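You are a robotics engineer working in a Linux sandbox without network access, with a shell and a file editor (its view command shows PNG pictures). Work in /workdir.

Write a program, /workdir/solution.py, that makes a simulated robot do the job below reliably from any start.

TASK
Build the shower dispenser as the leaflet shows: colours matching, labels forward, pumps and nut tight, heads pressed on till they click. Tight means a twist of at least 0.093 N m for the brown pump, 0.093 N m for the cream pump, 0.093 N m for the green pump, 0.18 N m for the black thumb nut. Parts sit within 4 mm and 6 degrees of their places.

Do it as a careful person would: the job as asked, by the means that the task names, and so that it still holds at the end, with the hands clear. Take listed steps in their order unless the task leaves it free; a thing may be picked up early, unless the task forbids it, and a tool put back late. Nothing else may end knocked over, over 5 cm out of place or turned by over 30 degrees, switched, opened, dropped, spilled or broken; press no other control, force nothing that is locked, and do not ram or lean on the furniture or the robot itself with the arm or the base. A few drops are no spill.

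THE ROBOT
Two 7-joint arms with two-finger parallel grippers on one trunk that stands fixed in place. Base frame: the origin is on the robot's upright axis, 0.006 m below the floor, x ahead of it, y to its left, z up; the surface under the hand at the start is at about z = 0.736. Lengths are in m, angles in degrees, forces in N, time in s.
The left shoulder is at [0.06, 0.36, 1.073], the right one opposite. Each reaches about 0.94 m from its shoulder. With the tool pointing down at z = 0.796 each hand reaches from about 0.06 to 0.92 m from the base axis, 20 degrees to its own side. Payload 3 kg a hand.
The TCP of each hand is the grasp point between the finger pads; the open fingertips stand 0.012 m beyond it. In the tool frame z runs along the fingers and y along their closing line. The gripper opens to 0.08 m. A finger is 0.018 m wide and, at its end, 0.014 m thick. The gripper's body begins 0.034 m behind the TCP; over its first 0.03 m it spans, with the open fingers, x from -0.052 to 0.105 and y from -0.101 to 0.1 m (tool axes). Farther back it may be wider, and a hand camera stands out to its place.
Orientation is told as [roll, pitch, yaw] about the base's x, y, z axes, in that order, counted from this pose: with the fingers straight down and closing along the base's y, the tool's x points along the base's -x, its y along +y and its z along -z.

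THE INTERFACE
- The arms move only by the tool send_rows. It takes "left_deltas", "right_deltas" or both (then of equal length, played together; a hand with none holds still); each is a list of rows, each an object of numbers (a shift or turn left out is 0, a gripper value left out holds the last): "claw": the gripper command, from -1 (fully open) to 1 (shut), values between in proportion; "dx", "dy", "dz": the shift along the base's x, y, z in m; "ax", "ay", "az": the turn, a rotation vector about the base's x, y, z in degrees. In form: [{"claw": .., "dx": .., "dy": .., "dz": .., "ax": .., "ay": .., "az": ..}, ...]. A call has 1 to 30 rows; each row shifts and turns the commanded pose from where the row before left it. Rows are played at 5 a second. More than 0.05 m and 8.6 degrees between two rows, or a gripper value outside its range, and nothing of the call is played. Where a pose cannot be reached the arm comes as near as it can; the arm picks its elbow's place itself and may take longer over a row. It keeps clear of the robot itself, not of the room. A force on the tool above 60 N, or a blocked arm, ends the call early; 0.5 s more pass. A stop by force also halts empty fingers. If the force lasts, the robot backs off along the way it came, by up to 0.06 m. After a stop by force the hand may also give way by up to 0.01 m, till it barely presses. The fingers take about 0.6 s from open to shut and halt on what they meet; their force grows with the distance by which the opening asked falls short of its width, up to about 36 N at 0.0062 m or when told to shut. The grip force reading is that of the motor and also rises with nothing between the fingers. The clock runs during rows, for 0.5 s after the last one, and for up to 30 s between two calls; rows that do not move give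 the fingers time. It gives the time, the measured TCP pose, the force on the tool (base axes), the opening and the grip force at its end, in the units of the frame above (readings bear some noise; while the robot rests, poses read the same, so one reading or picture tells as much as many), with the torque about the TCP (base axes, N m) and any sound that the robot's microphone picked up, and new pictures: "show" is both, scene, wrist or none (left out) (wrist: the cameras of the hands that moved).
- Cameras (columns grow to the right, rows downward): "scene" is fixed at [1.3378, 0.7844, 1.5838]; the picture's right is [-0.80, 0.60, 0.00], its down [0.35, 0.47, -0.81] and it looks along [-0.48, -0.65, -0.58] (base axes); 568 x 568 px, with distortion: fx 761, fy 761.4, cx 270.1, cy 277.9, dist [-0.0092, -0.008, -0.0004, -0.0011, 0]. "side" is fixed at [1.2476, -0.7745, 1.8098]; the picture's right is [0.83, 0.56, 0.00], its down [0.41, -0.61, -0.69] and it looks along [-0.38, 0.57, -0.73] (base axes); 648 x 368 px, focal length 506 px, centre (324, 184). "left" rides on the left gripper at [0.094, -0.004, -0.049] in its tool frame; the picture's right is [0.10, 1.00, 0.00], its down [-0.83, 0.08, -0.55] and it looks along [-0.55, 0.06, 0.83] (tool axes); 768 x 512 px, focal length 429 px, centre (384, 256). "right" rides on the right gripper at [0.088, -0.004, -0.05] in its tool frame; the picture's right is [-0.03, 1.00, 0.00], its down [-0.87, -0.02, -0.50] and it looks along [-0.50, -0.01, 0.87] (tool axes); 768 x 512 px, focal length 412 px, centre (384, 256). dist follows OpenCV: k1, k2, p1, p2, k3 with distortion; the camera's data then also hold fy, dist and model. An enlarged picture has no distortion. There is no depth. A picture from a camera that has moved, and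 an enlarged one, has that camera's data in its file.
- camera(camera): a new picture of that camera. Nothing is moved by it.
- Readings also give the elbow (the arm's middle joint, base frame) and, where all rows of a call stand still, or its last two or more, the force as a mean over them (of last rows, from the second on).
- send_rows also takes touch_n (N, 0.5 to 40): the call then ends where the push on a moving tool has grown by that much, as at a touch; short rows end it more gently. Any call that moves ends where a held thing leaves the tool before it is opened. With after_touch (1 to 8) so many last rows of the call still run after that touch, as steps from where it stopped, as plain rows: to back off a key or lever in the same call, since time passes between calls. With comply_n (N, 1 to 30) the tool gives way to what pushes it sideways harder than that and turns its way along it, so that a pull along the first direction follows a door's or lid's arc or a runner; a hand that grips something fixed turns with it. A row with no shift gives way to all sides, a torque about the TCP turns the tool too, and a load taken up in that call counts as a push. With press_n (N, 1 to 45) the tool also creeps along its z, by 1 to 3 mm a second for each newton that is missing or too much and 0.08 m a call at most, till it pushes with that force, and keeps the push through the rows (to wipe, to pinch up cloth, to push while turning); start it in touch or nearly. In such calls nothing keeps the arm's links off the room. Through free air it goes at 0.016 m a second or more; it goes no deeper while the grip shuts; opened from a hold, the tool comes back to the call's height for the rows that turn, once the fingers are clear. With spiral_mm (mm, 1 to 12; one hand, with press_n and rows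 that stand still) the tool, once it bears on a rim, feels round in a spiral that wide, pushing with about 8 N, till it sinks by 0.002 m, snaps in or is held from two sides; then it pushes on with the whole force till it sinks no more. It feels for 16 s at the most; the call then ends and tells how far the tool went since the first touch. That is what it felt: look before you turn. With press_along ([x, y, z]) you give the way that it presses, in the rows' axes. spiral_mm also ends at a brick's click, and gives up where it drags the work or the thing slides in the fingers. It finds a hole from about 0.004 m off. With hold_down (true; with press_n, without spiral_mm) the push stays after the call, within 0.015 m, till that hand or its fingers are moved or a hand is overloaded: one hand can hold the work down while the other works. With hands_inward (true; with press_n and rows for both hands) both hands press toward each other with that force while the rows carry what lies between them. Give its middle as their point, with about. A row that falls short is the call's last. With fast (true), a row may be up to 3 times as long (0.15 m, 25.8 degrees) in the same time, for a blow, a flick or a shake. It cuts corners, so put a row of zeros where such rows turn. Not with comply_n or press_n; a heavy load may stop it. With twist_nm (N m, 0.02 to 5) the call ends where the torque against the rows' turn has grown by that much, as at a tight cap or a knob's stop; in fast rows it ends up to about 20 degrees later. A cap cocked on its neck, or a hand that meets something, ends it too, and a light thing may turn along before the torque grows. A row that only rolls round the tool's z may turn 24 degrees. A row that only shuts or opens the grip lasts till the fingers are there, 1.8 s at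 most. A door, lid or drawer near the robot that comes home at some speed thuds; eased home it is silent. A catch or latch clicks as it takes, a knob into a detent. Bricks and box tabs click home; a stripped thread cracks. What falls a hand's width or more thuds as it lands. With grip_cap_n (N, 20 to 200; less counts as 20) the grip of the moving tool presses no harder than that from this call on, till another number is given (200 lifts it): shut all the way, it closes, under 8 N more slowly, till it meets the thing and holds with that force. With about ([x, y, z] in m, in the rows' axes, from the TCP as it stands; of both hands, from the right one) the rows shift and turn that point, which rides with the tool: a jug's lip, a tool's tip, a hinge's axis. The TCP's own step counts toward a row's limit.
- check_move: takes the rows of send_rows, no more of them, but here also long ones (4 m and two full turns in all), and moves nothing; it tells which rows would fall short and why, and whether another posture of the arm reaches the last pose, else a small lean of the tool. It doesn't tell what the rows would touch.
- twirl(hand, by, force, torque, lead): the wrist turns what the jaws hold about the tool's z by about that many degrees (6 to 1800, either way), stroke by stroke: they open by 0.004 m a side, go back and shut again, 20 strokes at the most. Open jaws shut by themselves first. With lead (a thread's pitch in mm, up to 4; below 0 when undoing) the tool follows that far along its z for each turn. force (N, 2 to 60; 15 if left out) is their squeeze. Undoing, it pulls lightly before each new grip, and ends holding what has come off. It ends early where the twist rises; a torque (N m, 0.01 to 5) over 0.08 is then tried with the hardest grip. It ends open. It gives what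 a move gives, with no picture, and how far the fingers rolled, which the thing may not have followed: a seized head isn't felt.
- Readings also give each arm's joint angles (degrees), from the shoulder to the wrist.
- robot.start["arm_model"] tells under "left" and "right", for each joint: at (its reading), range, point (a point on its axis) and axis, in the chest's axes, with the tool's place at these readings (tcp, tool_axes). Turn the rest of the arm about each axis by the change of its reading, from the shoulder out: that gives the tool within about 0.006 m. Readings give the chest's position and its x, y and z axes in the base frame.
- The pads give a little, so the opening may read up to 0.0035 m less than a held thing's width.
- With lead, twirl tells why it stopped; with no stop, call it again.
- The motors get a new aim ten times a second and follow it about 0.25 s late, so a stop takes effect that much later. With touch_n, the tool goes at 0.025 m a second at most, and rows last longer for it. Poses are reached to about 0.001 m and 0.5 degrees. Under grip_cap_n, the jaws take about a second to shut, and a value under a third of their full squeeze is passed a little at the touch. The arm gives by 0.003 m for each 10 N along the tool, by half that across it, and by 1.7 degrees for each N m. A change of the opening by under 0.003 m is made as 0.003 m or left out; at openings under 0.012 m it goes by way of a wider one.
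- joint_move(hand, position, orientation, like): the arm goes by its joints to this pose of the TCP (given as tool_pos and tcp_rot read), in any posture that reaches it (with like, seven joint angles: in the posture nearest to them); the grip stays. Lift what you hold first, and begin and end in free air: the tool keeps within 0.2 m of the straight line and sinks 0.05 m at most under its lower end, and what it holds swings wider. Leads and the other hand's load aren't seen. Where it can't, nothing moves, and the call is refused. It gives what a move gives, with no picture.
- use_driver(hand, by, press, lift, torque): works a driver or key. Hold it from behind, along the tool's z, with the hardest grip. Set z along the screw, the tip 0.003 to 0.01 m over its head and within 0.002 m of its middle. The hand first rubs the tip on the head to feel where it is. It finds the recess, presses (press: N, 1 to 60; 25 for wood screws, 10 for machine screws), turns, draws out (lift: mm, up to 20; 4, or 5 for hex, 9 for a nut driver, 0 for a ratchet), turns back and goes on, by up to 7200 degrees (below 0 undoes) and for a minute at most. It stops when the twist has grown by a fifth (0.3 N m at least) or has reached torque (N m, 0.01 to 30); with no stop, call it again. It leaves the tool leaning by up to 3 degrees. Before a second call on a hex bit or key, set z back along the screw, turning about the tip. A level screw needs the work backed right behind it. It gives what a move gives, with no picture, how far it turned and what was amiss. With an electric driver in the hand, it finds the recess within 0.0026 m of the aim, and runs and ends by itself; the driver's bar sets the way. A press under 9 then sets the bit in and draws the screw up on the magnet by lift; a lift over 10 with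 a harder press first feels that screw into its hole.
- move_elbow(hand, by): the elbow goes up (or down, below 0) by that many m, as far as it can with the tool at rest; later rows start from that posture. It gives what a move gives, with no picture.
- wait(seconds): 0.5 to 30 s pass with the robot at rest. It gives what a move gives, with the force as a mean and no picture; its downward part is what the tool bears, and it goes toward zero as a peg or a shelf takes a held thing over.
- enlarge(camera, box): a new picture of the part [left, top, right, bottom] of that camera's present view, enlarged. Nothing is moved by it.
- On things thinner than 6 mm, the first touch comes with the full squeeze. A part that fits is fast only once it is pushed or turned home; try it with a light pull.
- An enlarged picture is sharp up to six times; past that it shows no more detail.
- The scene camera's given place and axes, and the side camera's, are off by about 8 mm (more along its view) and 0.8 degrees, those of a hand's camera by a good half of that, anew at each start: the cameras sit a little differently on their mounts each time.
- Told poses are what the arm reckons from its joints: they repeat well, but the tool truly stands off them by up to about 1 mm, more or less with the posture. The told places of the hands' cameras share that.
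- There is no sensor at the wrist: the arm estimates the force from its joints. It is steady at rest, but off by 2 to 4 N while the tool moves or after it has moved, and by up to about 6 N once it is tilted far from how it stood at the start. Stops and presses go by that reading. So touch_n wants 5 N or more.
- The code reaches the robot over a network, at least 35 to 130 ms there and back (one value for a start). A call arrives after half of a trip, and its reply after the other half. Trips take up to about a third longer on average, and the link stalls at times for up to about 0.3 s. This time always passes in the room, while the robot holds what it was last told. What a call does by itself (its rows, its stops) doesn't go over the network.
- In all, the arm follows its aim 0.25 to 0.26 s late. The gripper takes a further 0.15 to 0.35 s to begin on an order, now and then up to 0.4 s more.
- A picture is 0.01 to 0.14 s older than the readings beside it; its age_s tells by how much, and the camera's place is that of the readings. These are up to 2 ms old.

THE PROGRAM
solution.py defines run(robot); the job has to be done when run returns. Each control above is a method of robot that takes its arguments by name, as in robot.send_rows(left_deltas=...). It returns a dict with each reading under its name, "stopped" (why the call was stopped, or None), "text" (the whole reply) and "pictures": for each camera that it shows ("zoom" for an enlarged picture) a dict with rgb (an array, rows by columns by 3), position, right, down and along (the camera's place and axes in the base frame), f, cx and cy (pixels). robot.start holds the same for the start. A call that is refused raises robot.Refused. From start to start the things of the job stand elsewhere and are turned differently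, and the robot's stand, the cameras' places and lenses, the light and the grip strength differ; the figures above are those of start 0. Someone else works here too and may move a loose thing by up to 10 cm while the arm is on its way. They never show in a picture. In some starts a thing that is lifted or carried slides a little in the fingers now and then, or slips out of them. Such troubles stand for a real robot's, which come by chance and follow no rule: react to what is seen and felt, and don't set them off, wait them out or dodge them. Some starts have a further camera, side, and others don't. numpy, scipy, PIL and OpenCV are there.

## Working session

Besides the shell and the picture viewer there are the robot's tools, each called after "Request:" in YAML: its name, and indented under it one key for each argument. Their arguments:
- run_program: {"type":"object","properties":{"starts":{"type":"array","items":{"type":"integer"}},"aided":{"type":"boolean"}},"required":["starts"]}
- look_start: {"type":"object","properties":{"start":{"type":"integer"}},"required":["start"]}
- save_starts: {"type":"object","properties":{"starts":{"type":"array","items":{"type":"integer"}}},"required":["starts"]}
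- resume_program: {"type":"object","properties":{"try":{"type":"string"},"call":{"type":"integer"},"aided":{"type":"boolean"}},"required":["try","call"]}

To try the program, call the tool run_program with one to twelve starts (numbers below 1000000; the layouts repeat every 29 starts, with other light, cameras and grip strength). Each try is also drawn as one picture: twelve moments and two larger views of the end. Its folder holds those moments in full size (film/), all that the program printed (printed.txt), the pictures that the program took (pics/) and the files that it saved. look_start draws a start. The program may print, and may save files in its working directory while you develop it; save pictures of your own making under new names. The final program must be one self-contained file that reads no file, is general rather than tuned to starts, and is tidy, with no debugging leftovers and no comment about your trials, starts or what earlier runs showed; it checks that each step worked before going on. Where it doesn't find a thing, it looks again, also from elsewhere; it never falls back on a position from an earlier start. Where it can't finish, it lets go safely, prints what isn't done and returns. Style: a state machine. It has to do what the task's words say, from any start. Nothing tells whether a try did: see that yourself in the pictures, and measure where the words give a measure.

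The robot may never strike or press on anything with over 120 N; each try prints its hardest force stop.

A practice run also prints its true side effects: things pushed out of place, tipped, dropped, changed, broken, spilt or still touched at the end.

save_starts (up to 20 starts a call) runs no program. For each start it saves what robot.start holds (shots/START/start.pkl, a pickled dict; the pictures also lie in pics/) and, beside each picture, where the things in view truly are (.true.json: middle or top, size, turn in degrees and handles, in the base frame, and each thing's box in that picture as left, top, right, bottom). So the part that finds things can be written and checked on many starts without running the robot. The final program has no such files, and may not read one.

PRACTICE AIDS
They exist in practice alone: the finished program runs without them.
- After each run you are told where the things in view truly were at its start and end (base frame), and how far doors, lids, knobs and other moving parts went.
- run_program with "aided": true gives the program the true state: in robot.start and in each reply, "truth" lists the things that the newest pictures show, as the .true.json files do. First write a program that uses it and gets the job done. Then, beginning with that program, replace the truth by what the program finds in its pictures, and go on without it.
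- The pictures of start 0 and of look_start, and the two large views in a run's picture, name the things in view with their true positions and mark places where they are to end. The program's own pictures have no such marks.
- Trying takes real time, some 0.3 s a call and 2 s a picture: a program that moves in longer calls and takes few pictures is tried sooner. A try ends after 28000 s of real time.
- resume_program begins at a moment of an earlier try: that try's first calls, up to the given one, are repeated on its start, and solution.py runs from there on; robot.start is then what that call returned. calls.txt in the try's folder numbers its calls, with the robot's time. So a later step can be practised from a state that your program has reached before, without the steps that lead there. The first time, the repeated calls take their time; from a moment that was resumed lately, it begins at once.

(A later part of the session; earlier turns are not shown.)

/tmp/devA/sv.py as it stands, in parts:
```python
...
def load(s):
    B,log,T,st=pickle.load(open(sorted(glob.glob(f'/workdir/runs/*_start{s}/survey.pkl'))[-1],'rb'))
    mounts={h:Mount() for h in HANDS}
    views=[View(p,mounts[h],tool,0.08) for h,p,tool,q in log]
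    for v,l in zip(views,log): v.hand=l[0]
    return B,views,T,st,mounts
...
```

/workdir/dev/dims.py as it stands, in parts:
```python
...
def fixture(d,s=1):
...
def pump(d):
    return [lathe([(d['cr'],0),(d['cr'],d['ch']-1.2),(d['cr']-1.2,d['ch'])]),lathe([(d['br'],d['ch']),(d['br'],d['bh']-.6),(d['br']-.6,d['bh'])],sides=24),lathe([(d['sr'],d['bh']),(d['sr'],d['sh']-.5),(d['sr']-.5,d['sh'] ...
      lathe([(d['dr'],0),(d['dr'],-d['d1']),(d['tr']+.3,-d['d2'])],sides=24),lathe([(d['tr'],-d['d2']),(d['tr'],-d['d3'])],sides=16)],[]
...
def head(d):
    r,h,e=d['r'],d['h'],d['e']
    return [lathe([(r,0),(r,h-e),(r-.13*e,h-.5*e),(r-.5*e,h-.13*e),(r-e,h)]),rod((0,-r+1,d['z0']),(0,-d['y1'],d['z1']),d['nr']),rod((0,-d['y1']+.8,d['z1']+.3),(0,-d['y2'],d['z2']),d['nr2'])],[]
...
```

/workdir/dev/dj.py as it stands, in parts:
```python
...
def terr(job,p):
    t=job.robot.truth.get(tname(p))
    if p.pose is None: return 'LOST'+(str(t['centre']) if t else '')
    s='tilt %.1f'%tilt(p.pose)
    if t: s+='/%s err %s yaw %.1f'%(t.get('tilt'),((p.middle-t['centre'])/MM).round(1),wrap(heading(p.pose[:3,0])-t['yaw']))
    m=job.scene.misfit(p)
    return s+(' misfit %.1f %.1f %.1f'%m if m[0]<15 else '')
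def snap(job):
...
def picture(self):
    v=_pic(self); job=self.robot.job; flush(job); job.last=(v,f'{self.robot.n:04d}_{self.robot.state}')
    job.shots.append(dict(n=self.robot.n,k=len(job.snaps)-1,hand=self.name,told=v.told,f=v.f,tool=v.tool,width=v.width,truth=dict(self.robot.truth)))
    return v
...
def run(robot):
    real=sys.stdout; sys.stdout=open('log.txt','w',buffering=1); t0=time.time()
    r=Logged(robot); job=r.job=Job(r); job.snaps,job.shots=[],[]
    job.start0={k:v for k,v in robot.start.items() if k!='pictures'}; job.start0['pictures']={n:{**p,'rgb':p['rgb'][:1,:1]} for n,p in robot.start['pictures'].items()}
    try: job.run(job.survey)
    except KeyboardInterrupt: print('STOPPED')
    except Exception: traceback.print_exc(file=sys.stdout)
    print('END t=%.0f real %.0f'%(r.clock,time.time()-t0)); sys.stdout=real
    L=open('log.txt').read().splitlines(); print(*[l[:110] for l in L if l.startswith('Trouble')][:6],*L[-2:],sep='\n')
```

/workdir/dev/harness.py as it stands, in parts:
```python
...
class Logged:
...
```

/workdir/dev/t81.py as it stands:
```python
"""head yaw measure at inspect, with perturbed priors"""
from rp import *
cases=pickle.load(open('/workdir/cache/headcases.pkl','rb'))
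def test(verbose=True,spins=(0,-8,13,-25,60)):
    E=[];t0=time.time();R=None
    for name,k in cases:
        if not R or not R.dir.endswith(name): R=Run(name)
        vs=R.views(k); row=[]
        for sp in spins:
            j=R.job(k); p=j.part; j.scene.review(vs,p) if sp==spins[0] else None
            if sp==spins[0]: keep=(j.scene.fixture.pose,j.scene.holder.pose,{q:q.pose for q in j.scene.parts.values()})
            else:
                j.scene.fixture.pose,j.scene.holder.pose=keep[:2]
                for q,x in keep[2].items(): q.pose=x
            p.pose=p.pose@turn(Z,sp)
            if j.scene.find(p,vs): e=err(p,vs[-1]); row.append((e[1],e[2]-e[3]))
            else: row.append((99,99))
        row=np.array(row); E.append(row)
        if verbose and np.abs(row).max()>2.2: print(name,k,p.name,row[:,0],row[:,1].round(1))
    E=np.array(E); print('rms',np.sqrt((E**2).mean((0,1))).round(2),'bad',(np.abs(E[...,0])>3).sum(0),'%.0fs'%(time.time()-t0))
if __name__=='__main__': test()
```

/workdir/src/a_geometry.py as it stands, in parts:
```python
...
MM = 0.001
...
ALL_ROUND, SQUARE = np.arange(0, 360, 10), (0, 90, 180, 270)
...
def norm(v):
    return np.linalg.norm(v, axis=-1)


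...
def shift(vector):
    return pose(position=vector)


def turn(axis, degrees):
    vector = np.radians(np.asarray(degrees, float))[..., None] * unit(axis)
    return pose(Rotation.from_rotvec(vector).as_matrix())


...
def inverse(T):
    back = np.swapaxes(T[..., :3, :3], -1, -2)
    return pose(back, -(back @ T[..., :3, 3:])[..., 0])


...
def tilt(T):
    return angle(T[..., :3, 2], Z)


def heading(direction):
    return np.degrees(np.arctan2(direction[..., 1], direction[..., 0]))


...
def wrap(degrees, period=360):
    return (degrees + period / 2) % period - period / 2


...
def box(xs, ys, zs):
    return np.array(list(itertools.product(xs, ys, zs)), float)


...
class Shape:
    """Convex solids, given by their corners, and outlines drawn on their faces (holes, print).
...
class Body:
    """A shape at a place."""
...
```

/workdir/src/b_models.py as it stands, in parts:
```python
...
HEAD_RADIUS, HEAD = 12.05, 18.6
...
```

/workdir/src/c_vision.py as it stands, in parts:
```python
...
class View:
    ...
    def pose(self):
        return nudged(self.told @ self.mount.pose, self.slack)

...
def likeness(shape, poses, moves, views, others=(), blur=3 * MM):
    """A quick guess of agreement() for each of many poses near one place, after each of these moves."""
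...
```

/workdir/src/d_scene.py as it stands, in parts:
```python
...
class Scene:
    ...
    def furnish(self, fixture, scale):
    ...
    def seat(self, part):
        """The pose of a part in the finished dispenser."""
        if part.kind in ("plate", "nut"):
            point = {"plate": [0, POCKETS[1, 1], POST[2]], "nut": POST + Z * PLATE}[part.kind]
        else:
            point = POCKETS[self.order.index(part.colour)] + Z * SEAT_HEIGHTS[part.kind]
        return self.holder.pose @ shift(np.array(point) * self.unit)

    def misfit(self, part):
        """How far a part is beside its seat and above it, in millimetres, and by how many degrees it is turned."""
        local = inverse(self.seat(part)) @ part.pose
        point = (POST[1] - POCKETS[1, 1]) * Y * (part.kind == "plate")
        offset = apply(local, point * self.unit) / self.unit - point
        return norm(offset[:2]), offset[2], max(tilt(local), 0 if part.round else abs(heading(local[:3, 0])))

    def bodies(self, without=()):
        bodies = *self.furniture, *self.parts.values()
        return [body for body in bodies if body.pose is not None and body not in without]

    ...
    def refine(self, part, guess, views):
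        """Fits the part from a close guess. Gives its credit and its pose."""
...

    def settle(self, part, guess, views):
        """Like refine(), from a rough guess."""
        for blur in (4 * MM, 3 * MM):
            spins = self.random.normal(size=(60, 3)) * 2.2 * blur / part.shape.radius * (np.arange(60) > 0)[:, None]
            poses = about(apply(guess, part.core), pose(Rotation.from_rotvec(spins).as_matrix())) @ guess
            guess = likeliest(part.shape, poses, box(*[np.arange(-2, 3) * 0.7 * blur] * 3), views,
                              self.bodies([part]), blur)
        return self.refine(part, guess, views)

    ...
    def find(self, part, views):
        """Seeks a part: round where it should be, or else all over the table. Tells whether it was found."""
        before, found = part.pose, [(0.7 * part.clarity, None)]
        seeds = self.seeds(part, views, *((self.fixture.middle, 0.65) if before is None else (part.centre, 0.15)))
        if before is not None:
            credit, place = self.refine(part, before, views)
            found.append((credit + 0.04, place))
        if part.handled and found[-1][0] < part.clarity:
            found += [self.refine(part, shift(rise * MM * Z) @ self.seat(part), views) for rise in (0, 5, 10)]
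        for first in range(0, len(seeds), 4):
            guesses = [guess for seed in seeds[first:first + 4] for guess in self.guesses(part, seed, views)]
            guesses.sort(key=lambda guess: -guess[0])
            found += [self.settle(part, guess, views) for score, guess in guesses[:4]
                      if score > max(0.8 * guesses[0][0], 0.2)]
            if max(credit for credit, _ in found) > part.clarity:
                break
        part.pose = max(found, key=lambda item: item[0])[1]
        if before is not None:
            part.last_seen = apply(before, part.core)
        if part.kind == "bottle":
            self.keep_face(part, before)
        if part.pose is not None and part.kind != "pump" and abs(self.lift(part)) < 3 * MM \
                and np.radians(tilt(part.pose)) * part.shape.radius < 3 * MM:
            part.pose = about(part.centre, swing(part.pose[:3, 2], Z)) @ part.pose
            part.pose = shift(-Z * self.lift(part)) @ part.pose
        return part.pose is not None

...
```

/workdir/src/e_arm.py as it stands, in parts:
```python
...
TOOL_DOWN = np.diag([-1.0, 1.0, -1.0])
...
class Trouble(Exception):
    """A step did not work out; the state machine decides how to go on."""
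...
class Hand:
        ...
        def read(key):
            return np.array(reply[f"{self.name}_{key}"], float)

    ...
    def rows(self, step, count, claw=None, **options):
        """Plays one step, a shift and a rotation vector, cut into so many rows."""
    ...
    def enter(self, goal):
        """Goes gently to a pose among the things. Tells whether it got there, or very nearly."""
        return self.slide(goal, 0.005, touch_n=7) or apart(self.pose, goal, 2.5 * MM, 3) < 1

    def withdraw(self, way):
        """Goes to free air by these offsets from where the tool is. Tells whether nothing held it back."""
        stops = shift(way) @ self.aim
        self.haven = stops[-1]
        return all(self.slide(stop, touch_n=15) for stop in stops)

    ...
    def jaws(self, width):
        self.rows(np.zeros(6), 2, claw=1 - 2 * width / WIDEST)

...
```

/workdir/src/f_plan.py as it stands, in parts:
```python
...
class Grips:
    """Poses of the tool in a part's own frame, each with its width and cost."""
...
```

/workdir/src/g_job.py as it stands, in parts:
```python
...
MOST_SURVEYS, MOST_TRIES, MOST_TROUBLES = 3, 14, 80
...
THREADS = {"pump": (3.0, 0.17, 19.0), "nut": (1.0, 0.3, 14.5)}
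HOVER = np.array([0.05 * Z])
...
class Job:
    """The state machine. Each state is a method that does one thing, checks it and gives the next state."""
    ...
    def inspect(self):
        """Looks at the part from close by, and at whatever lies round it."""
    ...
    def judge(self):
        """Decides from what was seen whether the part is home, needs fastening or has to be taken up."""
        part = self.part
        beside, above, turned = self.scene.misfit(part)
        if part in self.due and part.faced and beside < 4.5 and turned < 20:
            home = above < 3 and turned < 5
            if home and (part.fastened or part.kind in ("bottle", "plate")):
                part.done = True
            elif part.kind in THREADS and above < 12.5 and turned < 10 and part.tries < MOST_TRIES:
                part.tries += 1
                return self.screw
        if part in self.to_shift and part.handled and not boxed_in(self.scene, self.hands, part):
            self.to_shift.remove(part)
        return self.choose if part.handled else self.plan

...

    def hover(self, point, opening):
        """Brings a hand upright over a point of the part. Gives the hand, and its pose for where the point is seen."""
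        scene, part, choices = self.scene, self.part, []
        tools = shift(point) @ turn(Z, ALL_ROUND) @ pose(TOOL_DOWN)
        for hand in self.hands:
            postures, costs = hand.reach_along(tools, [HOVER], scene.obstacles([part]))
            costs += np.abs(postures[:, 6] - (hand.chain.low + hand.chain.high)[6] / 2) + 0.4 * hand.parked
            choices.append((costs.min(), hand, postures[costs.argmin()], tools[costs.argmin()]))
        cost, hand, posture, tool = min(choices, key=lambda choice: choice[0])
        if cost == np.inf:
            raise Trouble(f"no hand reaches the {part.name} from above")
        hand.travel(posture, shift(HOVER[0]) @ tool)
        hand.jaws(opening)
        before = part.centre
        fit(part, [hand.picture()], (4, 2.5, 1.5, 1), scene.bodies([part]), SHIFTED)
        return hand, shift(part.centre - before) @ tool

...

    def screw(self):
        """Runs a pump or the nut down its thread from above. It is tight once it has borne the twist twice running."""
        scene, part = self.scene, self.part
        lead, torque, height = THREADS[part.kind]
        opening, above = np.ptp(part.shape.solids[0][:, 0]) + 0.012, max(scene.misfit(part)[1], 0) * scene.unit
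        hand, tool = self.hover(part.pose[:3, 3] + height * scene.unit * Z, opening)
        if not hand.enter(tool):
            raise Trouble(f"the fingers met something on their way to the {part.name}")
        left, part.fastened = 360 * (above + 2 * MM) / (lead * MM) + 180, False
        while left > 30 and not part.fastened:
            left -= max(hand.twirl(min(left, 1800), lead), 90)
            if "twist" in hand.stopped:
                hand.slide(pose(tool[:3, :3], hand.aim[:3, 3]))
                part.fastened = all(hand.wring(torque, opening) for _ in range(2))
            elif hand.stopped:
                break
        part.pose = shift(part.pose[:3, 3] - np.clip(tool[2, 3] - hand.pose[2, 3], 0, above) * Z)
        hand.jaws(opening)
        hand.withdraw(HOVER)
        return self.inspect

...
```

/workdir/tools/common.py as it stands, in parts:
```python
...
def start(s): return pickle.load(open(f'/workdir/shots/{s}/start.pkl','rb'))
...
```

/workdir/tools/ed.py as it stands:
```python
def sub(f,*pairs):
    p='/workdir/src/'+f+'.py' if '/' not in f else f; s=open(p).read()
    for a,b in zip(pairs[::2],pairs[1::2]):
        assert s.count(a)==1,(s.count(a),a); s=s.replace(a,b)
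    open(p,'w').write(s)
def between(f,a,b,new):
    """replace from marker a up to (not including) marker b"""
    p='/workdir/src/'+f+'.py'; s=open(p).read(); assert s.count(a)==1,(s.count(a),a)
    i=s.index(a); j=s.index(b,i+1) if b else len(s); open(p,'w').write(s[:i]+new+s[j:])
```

View /workdir/v/a.png

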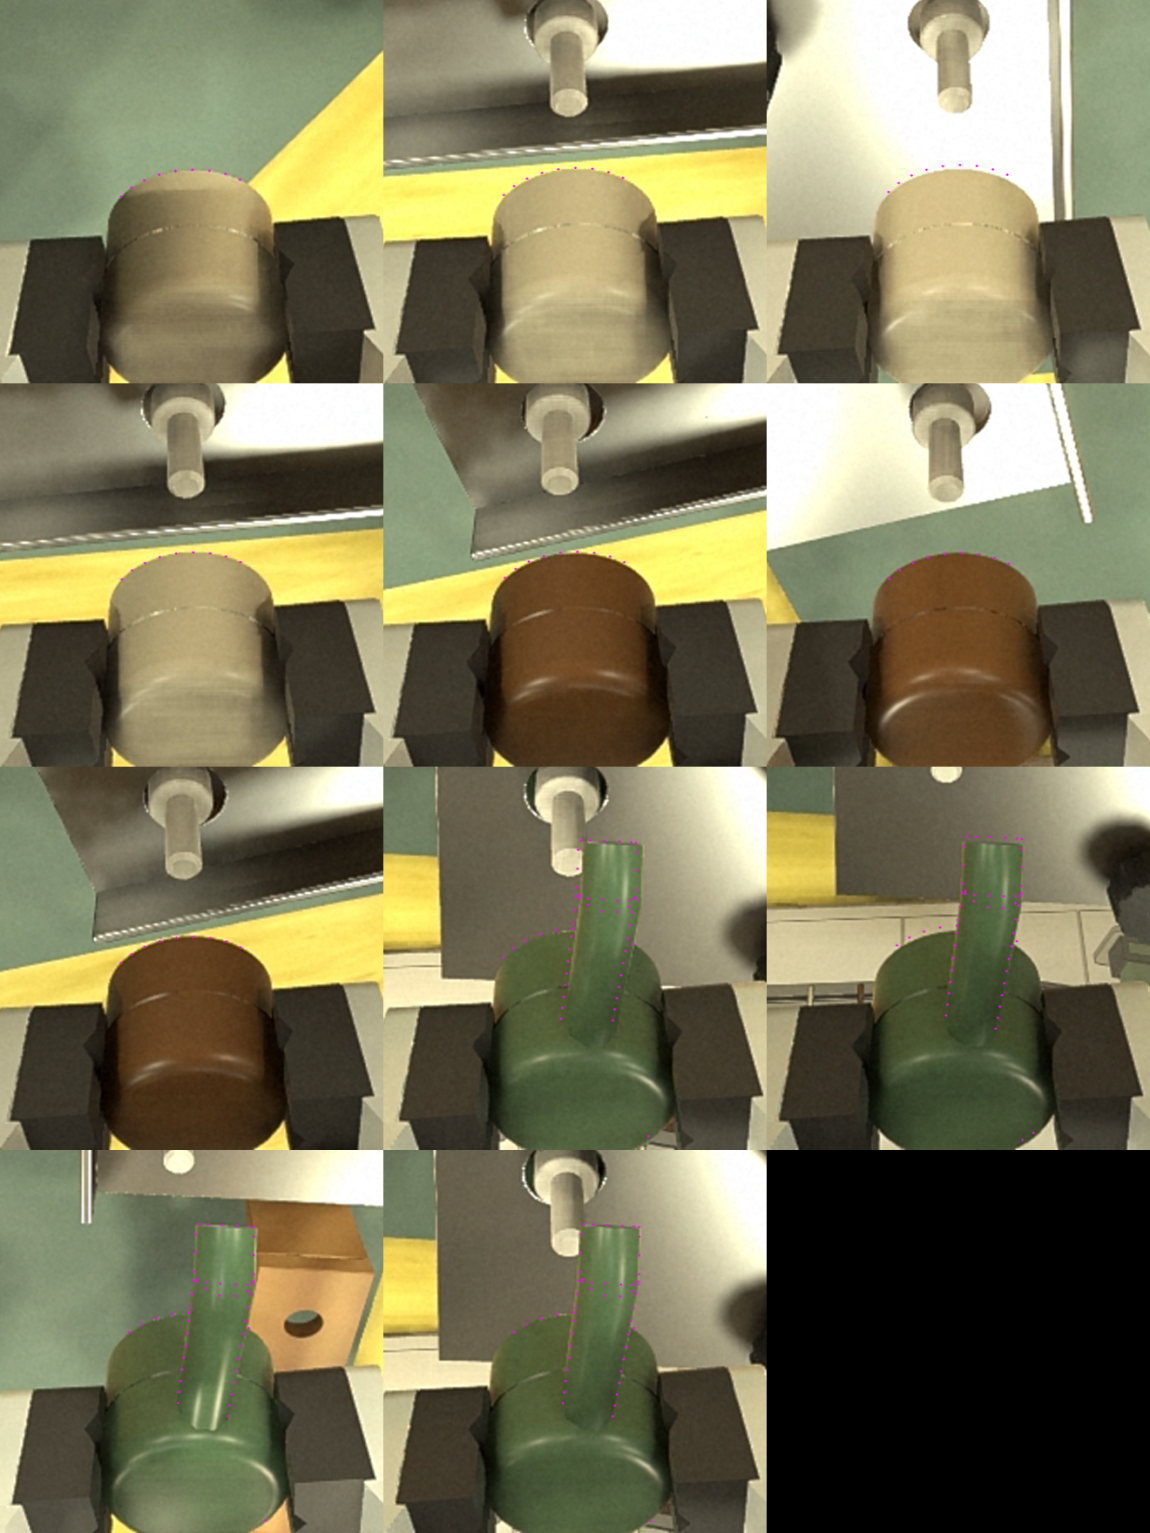

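```bash
cd /workdir; cat dev/harness.py; cat tools/build.py; cat tools/ed.py; sed -n 790,800p runs/039_start32/calls.txt | cut -c1-200; for r in 039_start37 037_start27; do grep -n "RELEASE.*head" -A3 runs/$r/log.txt | head -8 | cut -c1-150; done
```

```text
"""dev only: logging wrapper round the robot, checkpoints, overlays"""
import numpy; numpy.set_printoptions(suppress=True,legacy='1.25',linewidth=200)
import pickle,time,json,os,re,sys,cv2,numpy as np
class Logged:
    def __init__(s,robot):
        s.r=robot; s.start=robot.start; s.Refused=robot.Refused; s.n=0; s.clock=0; s.state=''; s.truth={t['name']:t for t in robot.start.get('truth',[])}
    def __getstate__(s): return {'start':s.start,'n':s.n,'truth':s.truth}
    def __setstate__(s,d): s.__dict__.update(d)
    def __getattr__(s,name):
        if name.startswith('_') or name=='r': raise AttributeError(name)
        def call(**k):
            s.n+=1
            if os.path.exists('STOP') or os.path.exists('/workdir/STOP'): raise KeyboardInterrupt
            r=getattr(s.r,name)(**k); s.clock=r.get('clock',s.clock)
            s.truth.update({t['name']:t for t in r.get('truth') or []})
            h=k.get('hand') or ('left' if 'left_deltas' in k else 'right' if 'right_deltas' in k else None)
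            if h and (name!='joint_move' or r['stopped'] or 'heard' in r['text']):
                rows=k.get(h+'_deltas',[]); d=[round(1000*sum(x.get(a,0) for x in rows),1) for a in ('dx','dy','dz')]
                opt={a:b for a,b in k.items() if not a.endswith('deltas') and a not in('hand','like','position','orientation')}
                if rows and 'claw' in rows[0]: opt['w']=round(40*(1-rows[0]['claw']),1)
                extra=[l for l in r['text'].splitlines() if l.strip() and not re.match(r'(left|right|stopped|clock|chest|truth|Played \d+ of|played)',l)]
                print(f"   #{s.n} {h[0]} {name[:5]} {d if any(d) else ''} {opt or ''} z {r[h+'_tool_pos'][2]:.4f} F {r[h+'_ft_force']} Tz {r[h+'_ft_torque'][2]} w {1000*r[h+'_gripper_width']:.1f} g {r[h+'_grip_force']} {'STOP '+re.sub(r'; the commanded.*|stopped in | \(.* hand\)','',r['stopped']).replace('the force on the tool changed by as much as was asked','touch') if r['stopped'] else ''} | {' '.join(extra)[:260]}".replace("'",''),flush=True)
            return r
        return call
def overlay(ns,name,view,bodies,others=None):
    img=view.rgb.copy()
    for b in bodies:
        if b.pose is None: continue
        t=ns['Trace'](b,view,bodies if others is None else others,4000)
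        for p in view.project(ns['apply'](b.pose,b.shape.points[t.index]))[0]: cv2.circle(img,tuple(np.round(p*8).astype(int).tolist()),7,(255,0,255),-1,cv2.LINE_AA,3)
    os.makedirs('ov',exist_ok=True); cv2.imwrite(f'ov/{name}.jpg',img[...,::-1],[cv2.IMWRITE_JPEG_QUALITY,92])
def checkpoint(job,tag):
    pickle.dump(job,open(f'ck_{job.robot.n}.pkl','wb')); print('CHECKPOINT',job.robot.n,tag,flush=True)
def restore(robot,path):
    job=pickle.load(open(path,'rb')); job.robot.r=robot; job.robot.Refused=robot.Refused
    r=robot.wait(seconds=0.5); job.robot.n+=1
    for h in job.hands: h.note(r)
    return job

def quiet():
    sys.stdout=open('log.txt','w',buffering=1)
import glob,sys,re
parts=[re.sub(r'\Afrom \w+ import \*\n','',open(f).read()).strip('\n') for f in sorted(glob.glob('/workdir/src/[a-z]_*.py'))]
s='\n\n\n'.join(parts)+'\n'
if 'dev' in sys.argv: s+='\n\n'+open('/workdir/dev/dj.py').read()
open('/workdir/solution.py','w').write(s); print(len(s.splitlines()),'lines')
def sub(f,*pairs):
    p='/workdir/src/'+f+'.py' if '/' not in f else f; s=open(p).read()
    for a,b in zip(pairs[::2],pairs[1::2]):
        assert s.count(a)==1,(s.count(a),a); s=s.replace(a,b)
    open(p,'w').write(s)
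def between(f,a,b,new):
    """replace from marker a up to (not including) marker b"""
    p='/workdir/src/'+f+'.py'; s=open(p).read(); assert s.count(a)==1,(s.count(a),a)
    i=s.index(a); j=s.index(b,i+1) if b else len(s); open(p,'w').write(s[:i]+new+s[j:])
790 1832.0 s send_rows
791 1832.8 s send_rows
792 1834.5 s send_rows
793 1836.2 s send_rows
794 1837.7 s send_rows
795 1840.2 s send_rows
796 1841.7 s joint_move
797 1842.0 s camera
798 1845.5 s joint_move
799 1845.5 s camera
800 1859.6 s joint_move
40:[11] RELEASE brown head t=147
41-   #76 r send_  {w: 51.5} z 0.7539 F [-0.2, 0.8, 1.4] Tz -0.06 w 51.5 g 0.1  | 
42-   #77 r send_ [-8.6, -1.5, 49.2] {touch_n: 15} z 0.8030 F [-0.1, 0.6, 0.0] Tz -0.15 w 51.5 g 0.0  | 
43-[12] INSPECT brown head t=151
--
495:[143] RELEASE brown head t=1471
496-   #635 l send_  {w: 51.5} z 0.8782 F [0.9, 0.1, -1.3] Tz -0.09 w 51.1 g 0.1  | 
497-   #636 l send_ [-0.0, -0.0, 50.0] {touch_n: 15} z 0.9283 F [0.1, 0.3, -3.3] Tz -0.02 w 51.1 g 0.0  | 
489:[143] RELEASE cream head t=1722
490-   #582 l send_  {w: 33.4} z 0.8803 F [0.9, -0.6, -1.1] Tz 0.02 w 34.0 g 0.1  | 
491-   #583 l send_ [0.0, 0.0, 50.0] {touch_n: 15} z 0.9300 F [0.7, -0.2, -0.4] Tz -0.22 w 34.0 g 0.0  | 
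492-[144] INSPECT cream head t=1726
--
524:[157] RELEASE brown head t=1792
525-   #622 l send_  {w: 33.4} z 0.8794 F [0.6, 0.6, 0.5] Tz -0.29 w 34.0 g 0.1  | 
526-   #623 l send_ [0.0, 0.0, 50.0] {touch_n: 15} z 0.9295 F [0.5, 0.4, 0.0] Tz -0.33 w 34.0 g 0.0  | 
```

```bash
cd /workdir; grep -n "spins\|def spun" src/*.py; sed -n 1,140p src/a_geometry.py
```

```text
src/d_scene.py:228:            spins = self.random.normal(size=(60, 3)) * 2.2 * blur / part.shape.radius * (np.arange(60) > 0)[:, None]
src/d_scene.py:229:            poses = about(apply(guess, part.core), pose(Rotation.from_rotvec(spins).as_matrix())) @ guess
src/f_plan.py:331:        spins, now = turn(Z, ALL_ROUND[::3]), self.place[2, :3]
src/f_plan.py:338:                rest, goal = (shift(spot + Z * (rise - apply(way, shape.corners)[:, 2].min())) @ spins @ way
import copy
import itertools
import re
import warnings
from dataclasses import dataclass, replace
from functools import cache, cached_property

import cv2
import numpy as np
from scipy import ndimage, special
from scipy.spatial import ConvexHull, cKDTree
from scipy.spatial.transform import Rotation

MM = 0.001
X, Y, Z = np.eye(3)
ALL_ROUND, SQUARE = np.arange(0, 360, 10), (0, 90, 180, 270)
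HANDS = ("left", "right")
COLOURS = ("brown", "cream", "green")
STEPS = ("bottle", "pump", "plate", "nut", "head")


# ---------------------------------------------------------------- poses

def unit(v):
    v = np.asarray(v, float)
    return v / np.maximum(np.linalg.norm(v, axis=-1, keepdims=True), 1e-12)


def norm(v):
    return np.linalg.norm(v, axis=-1)


def angle(a, b):
    """The angle between directions, in degrees."""
    return np.degrees(np.arccos(np.clip((unit(a) * unit(b)).sum(-1), -1, 1)))


def pose(rotation=np.eye(3), position=(0, 0, 0)):
    rotation, position = np.asarray(rotation), np.asarray(position)
    out = np.zeros(np.broadcast_shapes(rotation.shape[:-2], position.shape[:-1]) + (4, 4))
    out[..., :3, :3], out[..., :3, 3], out[..., 3, 3] = rotation, position, 1
    return out


def shift(vector):
    return pose(position=vector)


def turn(axis, degrees):
    vector = np.radians(np.asarray(degrees, float))[..., None] * unit(axis)
    return pose(Rotation.from_rotvec(vector).as_matrix())


def about(point, motion):
    """The same motion, taken about this point instead of the origin."""
    return shift(point) @ motion @ shift(-np.asarray(point))


def swing(a, b):
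    """The shortest turn that takes direction a to direction b."""
    axis = np.cross(a, b)
    return turn(axis if norm(axis) > 1e-9 else np.cross(a, [0.3, 0.5, 0.7]), angle(a, b))


def frame(z, y, position=(0, 0, 0)):
    """A pose with this z axis and its y axis as near to y as can be."""
    z, x = np.broadcast_arrays(unit(z), unit(np.cross(y, z)))
    return pose(np.stack([x, np.cross(z, x), z], -1), position)


def inverse(T):
    back = np.swapaxes(T[..., :3, :3], -1, -2)
    return pose(back, -(back @ T[..., :3, 3:])[..., 0])


def apply(T, points):
    points = np.asarray(points, float)
    if points.ndim == 1:
        return T[..., :3, :3] @ points + T[..., :3, 3]
    return points @ np.swapaxes(T[..., :3, :3], -1, -2) + T[..., None, :3, 3]


def nudged(T, step):
    """T shifted by step[:3] and turned about its own origin by the rotation vector step[3:]."""
    step = np.asarray(step)
    return pose(Rotation.from_rotvec(step[..., 3:6]).as_matrix() @ T[..., :3, :3], T[..., :3, 3] + step[..., :3])


def difference(A, B):
    """The step with which nudged() takes A to B."""
    spin = Rotation.from_matrix(B[..., :3, :3] @ np.swapaxes(A[..., :3, :3], -1, -2)).as_rotvec()
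    return np.concatenate([B[..., :3, 3] - A[..., :3, 3], spin], -1)


def apart(A, B, metres, degrees):
    """How far apart two poses are, where a shift of so many metres or a turn of so many degrees counts as one."""
    return norm(difference(A, B) / np.repeat([metres, np.radians(degrees)], 3))


def line(A, B, metres, degrees):
    """Poses on the straight way from A (left out) to B, at most so far apart."""
    step = difference(A, B)
    count = int(max(norm(step[:3]) / metres, np.degrees(norm(step[3:])) / degrees)) + 1
    return nudged(A, np.linspace(0, 1, count + 1)[1:, None] * step)


def along(ways, step=0.012):
    """Offsets along ways that lead from zero through their corners."""
    corners = np.concatenate([np.zeros_like(ways[..., :1, :]), ways], -2)
    legs = [np.linspace(a, b, int(norm(b - a).max(initial=0) / step) + 2)[1:]
            for a, b in itertools.pairwise(np.moveaxis(corners, -2, 0))]
    return np.concatenate([corners[None, ..., 0, :]] + legs)


def tilt(T):
    return angle(T[..., :3, 2], Z)


def heading(direction):
    return np.degrees(np.arctan2(direction[..., 1], direction[..., 0]))


def compass(degrees):
    a = np.radians(degrees)
    return np.stack([np.cos(a), np.sin(a), np.zeros_like(a)], -1)


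def wrap(degrees, period=360):
    return (degrees + period / 2) % period - period / 2


# ---------------------------------------------------------------- shapes

def box(xs, ys, zs):
    return np.array(list(itertools.product(xs, ys, zs)), float)


def ring(radius, z, x=0.0, y=0.0, sides=32):
    return radius * compass(np.arange(sides) * 360 / sides) + [x, y, z]
```

```bash
cd /workdir; rm -rf src_old; cp -r src src_old; cd tools; cat > e1.py <<'E'
from ed import *
sub('d_scene','''    def settle(self, part, guess, views):''','''    def nozzle_guesses(self, head, views):
        """A head's pose, turned round its axis in the few ways in which the views best bear out its nozzle."""
        poses = head.pose @ turn(Z, np.arange(0, 360, 3))
        scores = likeness(head.shape, poses, box(*[(-MM, 0, MM)] * 3), views, self.bodies([head]), 1.2 * MM).max(1)
        peaks = np.flatnonzero(scores == ndimage.maximum_filter(scores, 5, mode="wrap"))
        return poses[peaks[np.argsort(-scores[peaks])[:4]]]

    def settle(self, part, guess, views):''',
'''        part.pose = max(found, key=lambda item: item[0])[1]
        if before is not None:''','''        part.pose = max(found, key=lambda item: item[0])[1]
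        if part.kind == "head" and part.pose is not None:
            found = [self.refine(part, guess, views) for guess in (part.pose, *self.nozzle_guesses(part, views))]
            part.pose = max(found, key=lambda item: item[0])[1]
        if before is not None:''')
E
PYTHONPATH=. python e1.py; cd ../dev; OPENBLAS_NUM_THREADS=1 timeout 575 python t81.py
```

```text
037_start26 188 green head [ 1.  -0.2 -0.2 -0.2 -0.2] [4.6 0.5 0.5 0.5 0.4]
rms [0.39 0.96] bad [0 0 0 0 0] 446s
```

```bash
cd /workdir/tools; cat > e2.py <<'E'
from ed import *
sub('g_job','''    def hover(self, point, opening):''','''    def hover(self, point, opening, yaws=ALL_ROUND):''',
'''        tools = shift(point) @ turn(Z, ALL_ROUND) @ pose(TOOL_DOWN)''','''        tools = shift(point) @ turn(Z, yaws) @ pose(TOOL_DOWN)''',
'''    def screw(self):''','''    def align(self):
        """Turns a head on its stem till its nozzle points forward, with less twist than would loosen the pump."""
        scene, part = self.scene, self.part
        opening, yaw = 2 * HEAD_RADIUS * scene.unit + 0.012, heading(part.pose[:3, 1])
        hand, tool = self.hover(part.pose[:3, 3] + 16 * scene.unit * Z, opening, yaw + np.r_[-20:21:10, 160:201:10])
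        if not hand.enter(tool):
            raise Trouble(f"the fingers met something on their way to the {part.name}")
        hand.jaws(0)
        hand.rows(np.r_[0 * Z, np.radians(wrap(heading(scene.seat(part)[:3, 1]) - yaw)) * Z], 15, twist_nm=0.08)
        part.pose = hand.pose @ inverse(tool) @ part.pose
        hand.jaws(opening)
        hand.withdraw(HOVER)
        return self.inspect

    def screw(self):''')
s=open('/workdir/dev/dj.py').read()
if 'RESUME' not in s:
    s=s.replace('''    try: job.run(job.survey)
''','''    first=job.survey
    if os.path.exists('/workdir/RESUME'):
        name,k,st=open('/workdir/RESUME').read().split(); start,snaps,shots=pickle.load(open(f'/workdir/runs/{name}/snaps.pkl','rb')); d=snaps[int(k)][1]
        r.start=start; job=r.job=Job(r); job.snaps,job.shots,job.start0=[('survey',None)],[],start; S=job.scene; S.furnish(Body(None,d['fix']),d['unit']/MM)
        S.leaflet,S.basket,*_=[Body(Shape([c/MM for c in so],spacing=8,grain=5),p) for so,p in d['furn']]+[None]
        S.fixture.pose,S.holder.pose,S.table,S.order,S.mishaps=d['fix'],d['holder'],d['table'],d['order'],list(d['mishaps'])
        for key,p in S.parts.items(): p.__dict__.update(d['parts'][key])
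        for h,e in zip(job.hands,d['hands']):
            h.mount.__dict__.update(e['mount']); h.illusion=e.get('illusion'); h.pose,h.aim,h.posture,h.width,h.hold=(e[a] for a in('pose','aim','posture','width','hold')); h.grip=e['grip'] and Grips(**e['grip']); h.load=e['load'] and S.parts[e['load']]; h.haven=None
        job.part=d['part'] and S.parts[d['part']]; first=getattr(job,st)
        if os.path.exists('/workdir/RESUME.py'): exec(open('/workdir/RESUME.py').read(),globals(),dict(job=job))
    try: job.run(first)
''')
    open('/workdir/dev/dj.py','w').write(s)
E
PYTHONPATH=. python e2.py; cd ..; grep -n "misfit" src/*.py
```

```text
src/d_scene.py:90:    def misfit(self, part):
src/g_job.py:251:        beside, above, turned = self.scene.misfit(part)
src/g_job.py:496:        opening, above = np.ptp(part.shape.solids[0][:, 0]) + 0.012, max(scene.misfit(part)[1], 0) * scene.unit
```

```bash
cd /workdir/tools; cat > e3.py <<'E'
from ed import *
sub('d_scene','''        """How far a part is beside its seat and above it, in millimetres, and by how many degrees it is turned."""''',
'''        """By how many millimetres a part is beside its seat and above it, and by how many degrees tilted and turned."""''',
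'''        return norm(offset[:2]), offset[2], max(tilt(local), 0 if part.round else abs(heading(local[:3, 0])))''',
'''        return norm(offset[:2]), offset[2], tilt(local), 0 if part.round else abs(heading(local[:3, 0]))''')
between('g_job','''        beside, above, turned = self.scene.misfit(part)''','''        if part in self.to_shift and part.handled''','''        beside, above, tilted, turned = self.scene.misfit(part)
        if part in self.due and part.faced and beside < 4.5 and above < 12.5 and tilted < 10:
            clicked_on, remedy = part.kind == "head" and part.fastened, self.screw if part.kind in THREADS else None
            home = above < 3 and (turned < 3.5 if clicked_on else max(tilted, turned) < 5)
            part.done = home and (part.fastened or part.kind in ("bottle", "plate"))
            if clicked_on:
                remedy = self.align if above < 3 else self.push
            if remedy and not part.done and part.tries < MOST_TRIES:
                part.tries += 1
                return remedy
''')
s=open('/workdir/dev/dj.py').read().replace('misfit %.1f %.1f %.1f','misfit %.1f %.1f %.1f %.1f'); open('/workdir/dev/dj.py','w').write(s)
E
PYTHONPATH=. python e3.py; cd ..; echo "039_start32 204 inspect" > RESUME; python tools/build.py dev
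```

```text
2879 lines
```

Request:
resume_program:
  try: "039_start32"
  call: 795
  aided: true

```text
start 32: the program crashed; ended at 1840 s after 0 calls; force stops 0; side effects: none; picture: runs/040_start32/film.png
truly, at the start (base frame, m): brown dispenser bottle middle [0.834, 0.268, 0.781], turned 104.0 degrees; cream dispenser bottle middle [0.815, 0.073, 0.781], turned -78.0 degrees; green dispenser bottle middle [0.826, 0.169, 0.781], turned 68.0 degrees; lock plate middle [0.556, 0.025, 0.74], turned -178.0 degrees; brown pump middle [0.77, -0.309, 0.748], turned 17.0 degrees; cream pump middle [0.675, -0.227, 0.748], turned -54.0 degrees; green pump middle [0.77, -0.372, 0.748], turned -19.0 degrees; black thumb nut middle [0.562, -0.275, 0.74], turned 37.0 degrees; brown pump head middle [0.549, -0.164, 0.742], turned -157.0 degrees; cream pump head middle [0.573, -0.099, 0.742], turned -148.0 degrees; green pump head middle [0.825, -0.058, 0.742], turned 180.0 degrees; dispenser holder middle [0.718, -0.061, 0.796], turned -97.0 degrees; dispenser work board middle [0.686, -0.057, 0.764], turned -97.0 degrees
truly, at the end (base frame, m): brown dispenser bottle middle [0.695, 0.009, 0.789], turned -101.0 degrees; cream dispenser bottle middle [0.683, -0.056, 0.789], turned -100.0 degrees; green dispenser bottle middle [0.672, -0.121, 0.789], turned -101.0 degrees; lock plate middle [0.703, -0.059, 0.852], turned -99.0 degrees; brown pump middle [0.695, 0.009, 0.813], turned 73.0 degrees; cream pump middle [0.683, -0.056, 0.813], turned 94.0 degrees; green pump middle [0.672, -0.121, 0.813], turned -150.0 degrees; black thumb nut middle [0.732, -0.065, 0.854], turned -126.0 degrees; brown pump head middle [0.52, -0.151,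 0.742], turned -161.0 degrees; cream pump head middle [0.669, -0.057, 0.871], turned -88.0 degrees; green pump head middle [0.5, -0.354, 0.742], turned -120.0 degrees; dispenser holder middle [0.695, -0.058, 0.796], turned -100.0 degrees; dispenser work board middle [0.663, -0.052, 0.764], turned -100.0 degrees; shower dispenser leaflet middle [0.958, -0.065, 0.85], turned -93.0 degrees
Traceback (most recent call last):
  File "solution.py", line 2862, in run
    r=Logged(robot); job=r.job=Job(r); job.snaps,job.shots=[],[]
                               ~~~^^^
  File "solution.py", line 2374, in __init__
    self.hands = [Hand(robot, name, self.scene) for name in HANDS]
                  ~~~~^^^^^^^^^^^^^^^^^^^^^^^^^
  File "solution.py", line 1429, in __init__
    self.lens = inverse(self.pose) @ View(start["pictures"][name]).told
                                          ~~~~~~~~~~~~~~~~~^^^^^^
KeyError: 'left'
```

```bash
cd /workdir; python - <<'E'
s=open('dev/dj.py').read()
s=s.replace('''    r=Logged(robot); job=r.job=Job(r); job.snaps,job.shots=[],[]
    job.start0={k:v for k,v in robot.start.items() if k!='pictures'}; job.start0['pictures']={n:{**p,'rgb':p['rgb'][:1,:1]} for n,p in robot.start['pictures'].items()}''','''    r=Logged(robot)
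    if os.path.exists('/workdir/RESUME'): r.start=pickle.load(open(f"/workdir/runs/{open('/workdir/RESUME').read().split()[0]}/snaps.pkl",'rb'))[0]
    job=r.job=Job(r); job.snaps,job.shots=[],[]
    job.start0={k:v for k,v in r.start.items() if k!='pictures'}; job.start0['pictures']={n:{**p,'rgb':p['rgb'][:1,:1]} for n,p in r.start['pictures'].items()}''')
open('dev/dj.py','w').write(s)
E
python tools/build.py dev
```

```text
2881 lines
```

Request:
resume_program:
  try: "039_start32"
  call: 795
  aided: true

```text
start 32: the program ran to its end; ended at 2317 s after 264 calls; force stops 0; side effects: none; picture: runs/041_start32/film.png
truly, at the start (base frame, m): brown dispenser bottle middle [0.834, 0.268, 0.781], turned 104.0 degrees; cream dispenser bottle middle [0.815, 0.073, 0.781], turned -78.0 degrees; green dispenser bottle middle [0.826, 0.169, 0.781], turned 68.0 degrees; lock plate middle [0.556, 0.025, 0.74], turned -178.0 degrees; brown pump middle [0.77, -0.309, 0.748], turned 17.0 degrees; cream pump middle [0.675, -0.227, 0.748], turned -54.0 degrees; green pump middle [0.77, -0.372, 0.748], turned -19.0 degrees; black thumb nut middle [0.562, -0.275, 0.74], turned 37.0 degrees; brown pump head middle [0.549, -0.164, 0.742], turned -157.0 degrees; cream pump head middle [0.573, -0.099, 0.742], turned -148.0 degrees; green pump head middle [0.825, -0.058, 0.742], turned 180.0 degrees; dispenser holder middle [0.718, -0.061, 0.796], turned -97.0 degrees; dispenser work board middle [0.686, -0.057, 0.764], turned -97.0 degrees
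truly, at the end (base frame, m): brown dispenser bottle middle [0.694, 0.008, 0.789], turned -101.0 degrees; cream dispenser bottle middle [0.683, -0.056, 0.789], turned -103.0 degrees; green dispenser bottle middle [0.671, -0.121, 0.789], turned -101.0 degrees; lock plate middle [0.703, -0.059, 0.852], turned -99.0 degrees; brown pump middle [0.694, 0.008, 0.813], turned 73.0 degrees; cream pump middle [0.683, -0.056, 0.813], turned 91.0 degrees; green pump middle [0.671, -0.121, 0.813], turned -150.0 degrees; black thumb nut middle [0.732, -0.065, 0.854], turned -126.0 degrees; brown pump head middle [0.68, 0.01, 0.871], turned -99.0 degrees; cream pump head middle [0.669, -0.056, 0.871], turned -90.0 degrees; green pump head middle [0.658, -0.119, 0.871], turned -100.0 degrees
Not done: cream head
END t=2317 real 545
```

```bash
cd /workdir; head -60 runs/041_start32/log.txt | cut -c1-230
```

```text
[1] INSPECT cream head t=0
    = tilt 0.5/0 err [-0.7  1.2 -0.1] yaw 0.1 misfit 0.6 -0.4 0.5 11.5 True holder err [-0.1  0.5  0.8] 0.6 cpu 6
[2] JUDGE cream head t=1845
    =  cpu 0
[3] ALIGN cream head t=1845
   #7 r send_  {w: 37.5} z 0.9280 F [0.3, -0.5, -1.8] Tz -0.13 w 37.4 g 0.1  | 
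   #9 r send_ [-0.8, -0.1, -49.9] {touch_n: 7} z 0.8771 F [-0.1, -0.5, -2.0] Tz -0.08 w 37.4 g 0.1  | 
   #10 r send_  {w: 0.0} z 0.8781 F [-0.3, 0.3, -1.2] Tz -0.11 w 24.1 g 42.9  | 
   #11 r send_  {twist_nm: 0.08} z 0.8781 F [0.3, 0.5, -0.6] Tz -0.07 w 24.1 g 42.9 STOP row 5: the torque grew by the amount asked | 
   #12 r send_  {w: 37.5} z 0.8780 F [0.1, 0.5, -0.7] Tz -0.06 w 37.0 g 0.0  | 
   #13 r send_ [0.0, 0.0, 50.0] {touch_n: 15} z 0.9286 F [-0.1, 1.7, -2.2] Tz -0.08 w 37.0 g 0.1  | 
[4] INSPECT cream head t=1866
    = tilt 0.2/0 err [-0.4  1.  -0.6] yaw -0.5 misfit 0.7 -0.8 0.2 8.8 True holder err [-0.2  0.2  0.8] 0.7 cpu 4
[5] JUDGE cream head t=1873
    =  cpu 0
[6] ALIGN cream head t=1873
   #19 r send_  {w: 37.5} z 0.9280 F [1.4, 0.3, -1.7] Tz -0.22 w 37.0 g 0.1  | 
   #21 r send_ [0.0, 0.3, -49.8] {touch_n: 7} z 0.8780 F [0.3, -0.2, -3.3] Tz -0.07 w 37.0 g 0.0  | 
   #22 r send_  {w: 0.0} z 0.8774 F [0.4, 0.5, -2.6] Tz -0.04 w 23.8 g 43.1  | 
   #23 r send_  {twist_nm: 0.08} z 0.8773 F [1.4, 0.4, -2.5] Tz 0.1 w 23.8 g 43.4 STOP row 3: the torque grew by the amount asked | 
   #24 r send_  {w: 37.5} z 0.8774 F [1.7, 1.1, -2.6] Tz -0.01 w 37.9 g 0.1  | 
   #25 r send_ [0.0, 0.0, 50.0] {touch_n: 15} z 0.9276 F [0.8, -0.1, -2.2] Tz -0.11 w 37.9 g 0.1  | 
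[7] INSPECT cream head t=1890
    = tilt 1.6/0 err [-0.3  1.3 -0.6] yaw -0.5 misfit 0.2 -0.7 1.6 8.8 True holder err [-0.1  0.8  0.8] 0.7 cpu 3
[8] JUDGE cream head t=1898
    =  cpu 0
[9] ALIGN cream head t=1898
   #32 r send_  {w: 37.5} z 0.9279 F [0.8, 0.1, -2.1] Tz -0.16 w 37.9 g 0.1  | 
   #34 r send_ [-0.0, -0.1, -49.8] {touch_n: 7} z 0.8780 F [0.1, 0.0, -1.8] Tz -0.05 w 37.9 g 0.2  | 
   #35 r send_  {w: 0.0} z 0.8780 F [0.1, 0.1, -1.8] Tz -0.05 w 24.0 g 43.1  | 
   #36 r send_  {twist_nm: 0.08} z 0.8780 F [3.4, 0.8, -1.8] Tz 0.07 w 24.0 g 42.6 STOP row 3: the torque grew by the amount asked | 
   #37 r send_  {w: 37.5} z 0.8780 F [3.4, 0.4, -1.8] Tz 0.0 w 37.0 g 0.2  | 
   #38 r send_ [0.0, 0.0, 50.0] {touch_n: 15} z 0.9280 F [-0.2, 0.0, -0.4] Tz -0.15 w 37.0 g 0.0  | 
[10] INSPECT cream head t=1914
    = tilt 0.7/0 err [-0.4  1.1  0.1] yaw 0.3 misfit 0.6 -0.4 0.7 8.3 True holder err [0.2 0.8 0.8] 1.0 cpu 3
[11] JUDGE cream head t=1922
    =  cpu 0
[12] ALIGN cream head t=1922
   #46 r send_  {w: 37.5} z 0.9275 F [0.4, 0.8, -1.0] Tz -0.05 w 37.0 g 0.1  | 
   #48 r send_ [-0.7, -0.1, -49.8] {touch_n: 7} z 0.8783 F [0.6, -0.4, -0.8] Tz 0.12 w 37.0 g 0.2  | 
   #49 r send_  {w: 0.0} z 0.8780 F [1.7, 0.5, -2.0] Tz 0.05 w 23.8 g 42.7  | 
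   #50 r send_  {twist_nm: 0.08} z 0.8780 F [3.4, 0.4, -2.6] Tz 0.12 w 23.8 g 42.8 STOP row 3: the torque grew by the amount asked | 
   #51 r send_  {w: 37.5} z 0.8779 F [2.8, 0.7, -2.6] Tz 0.06 w 37.9 g 0.1  | 
   #52 r send_ [0.0, 0.0, 50.0] {touch_n: 15} z 0.9283 F [0.9, 1.4, -2.6] Tz -0.23 w 37.9 g 0.0  | 
[13] INSPECT cream head t=1940
    = tilt 1.3/0 err [-0.5  1.2 -0.1] yaw 0.5 misfit 0.5 -0.4 1.3 8.3 True holder err [-0.1  0.6  0.8] 1.2 cpu 3
[14] JUDGE cream head t=1949
    =  cpu 0
[15] ALIGN cream head t=1949
   #59 r send_  {w: 37.5} z 0.9279 F [-0.5, -0.4, -1.5] Tz -0.13 w 37.9 g 0.1  | 
   #61 r send_ [-0.4, -0.3, -49.9] {touch_n: 7} z 0.8775 F [-1.0, 1.6, -2.1] Tz -0.13 w 37.9 g 0.1  | 
   #62 r send_  {w: 0.0} z 0.8775 F [-0.7, -0.1, -2.4] Tz -0.05 w 23.8 g 43.0  | 
   #63 r send_  {twist_nm: 0.08} z 0.8775 F [0.7, 0.9, -1.7] Tz 0.04 w 23.8 g 43.1 STOP row 2: the torque grew by the amount asked | 
   #64 r send_  {w: 37.5} z 0.8775 F [-0.6, 0.1, -0.9] Tz -0.04 w 37.8 g 0.1  | 
   #65 r send_ [0.0, 0.0, 50.0] {touch_n: 15} z 0.9273 F [0.2, 0.8, -2.3] Tz -0.17 w 37.8 g 0.1  | 
[16] INSPECT cream head t=1964
    = tilt 0.4/0 err [-0.4  1.1 -0.7] yaw -0.4 misfit 0.3 -0.8 0.4 9.3 True holder err [-0.7  1.   0.8] 0.3 cpu 4
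[17] JUDGE cream head t=1972
    =  cpu 0
[18] ALIGN cream head t=1972
```

```bash
cd /workdir; cat > RESUME.py <<'E'
def probe(job):
    S=job.scene; job.inspect(); p=job.part
    def tr(tag):
        hand.picture(); t=job.robot.truth; print('PROBE',tag,[(n,t[n]['yaw'],t[n]['centre'][2]) for n in ('cream pump head','cream pump','cream dispenser bottle','dispenser holder') if n in t],'tool',heading(hand.pose[:3,1]).round(1))
    yaw=heading(p.pose[:3,1])
    hand,tool=job.hover(p.pose[:3,3]+16*S.unit*Z,0.037,yaw+np.r_[0,180])
    tr('before'); hand.enter(tool); hand.jaws(0); hand.rows(np.r_[-5*MM*Z,0*Z],2)
    for i in range(10):
        hand.rows(np.r_[0*Z,np.radians(-2)*Z],3)
    hand.jaws(0.037); hand.withdraw(HOVER); tr('cw20')
    hand.enter(shift(-0.045*Z)@hand.aim); hand.jaws(0)
    for i in range(6):
        hand.rows(np.r_[1.5*MM*Z,0*Z],2)
    tr('pulled'); hand.rows(np.r_[-9*MM*Z,0*Z],8); hand.jaws(0.037); hand.withdraw(HOVER); tr('end')
probe(job); first=None; job.run=lambda s:None
E
python tools/build.py dev
```

```text
2881 lines
```

Request:
resume_program:
  try: "039_start32"
  call: 795
  aided: true

```text
start 32: the program ran to its end; ended at 1894 s after 38 calls; force stops 0; side effects: none; picture: runs/042_start32/film.png
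truly, at the start (base frame, m): brown dispenser bottle middle [0.834, 0.268, 0.781], turned 104.0 degrees; cream dispenser bottle middle [0.815, 0.073, 0.781], turned -78.0 degrees; green dispenser bottle middle [0.826, 0.169, 0.781], turned 68.0 degrees; lock plate middle [0.556, 0.025, 0.74], turned -178.0 degrees; brown pump middle [0.77, -0.309, 0.748], turned 17.0 degrees; cream pump middle [0.675, -0.227, 0.748], turned -54.0 degrees; green pump middle [0.77, -0.372, 0.748], turned -19.0 degrees; black thumb nut middle [0.562, -0.275, 0.74], turned 37.0 degrees; brown pump head middle [0.549, -0.164, 0.742], turned -157.0 degrees; cream pump head middle [0.573, -0.099, 0.742], turned -148.0 degrees; green pump head middle [0.825, -0.058, 0.742], turned 180.0 degrees; dispenser holder middle [0.718, -0.061, 0.796], turned -97.0 degrees; dispenser work board middle [0.686, -0.057, 0.764], turned -97.0 degrees
truly, at the end (base frame, m): brown dispenser bottle middle [0.697, 0.014, 0.789], turned -102.0 degrees; cream dispenser bottle middle [0.685, -0.05, 0.789], turned -101.0 degrees; green dispenser bottle middle [0.671, -0.115, 0.789], turned -102.0 degrees; lock plate middle [0.703, -0.054, 0.852], turned -100.0 degrees; brown pump middle [0.697, 0.014, 0.813], turned 72.0 degrees; cream pump middle [0.685, -0.05, 0.813], turned 93.0 degrees; green pump middle [0.671, -0.115, 0.813], turned -151.0 degrees; black thumb nut middle [0.733, -0.061, 0.854], turned -128.0 degrees; brown pump head middle [0.52, -0.151, 0.742], turned -161.0 degrees; cream pump head middle [0.671, -0.05, 0.871], turned -89.0 degrees; green pump head middle [0.5, -0.354, 0.742], turned -120.0 degrees; dispenser holder middle [0.696, -0.053, 0.796], turned -101.0 degrees; dispenser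 work board middle [0.663, -0.052, 0.764], turned -100.0 degrees; shower dispenser leaflet middle [0.958, -0.065, 0.85], turned -93.0 degrees
PROBE end [('cream pump head', -89.0, 0.871), ('cream pump', 93.0, 0.813), ('cream dispenser bottle', -101.0, 0.789), ('dispenser holder', -101.0, 0.796)] tool 71.9
END t=1894 real 87
```

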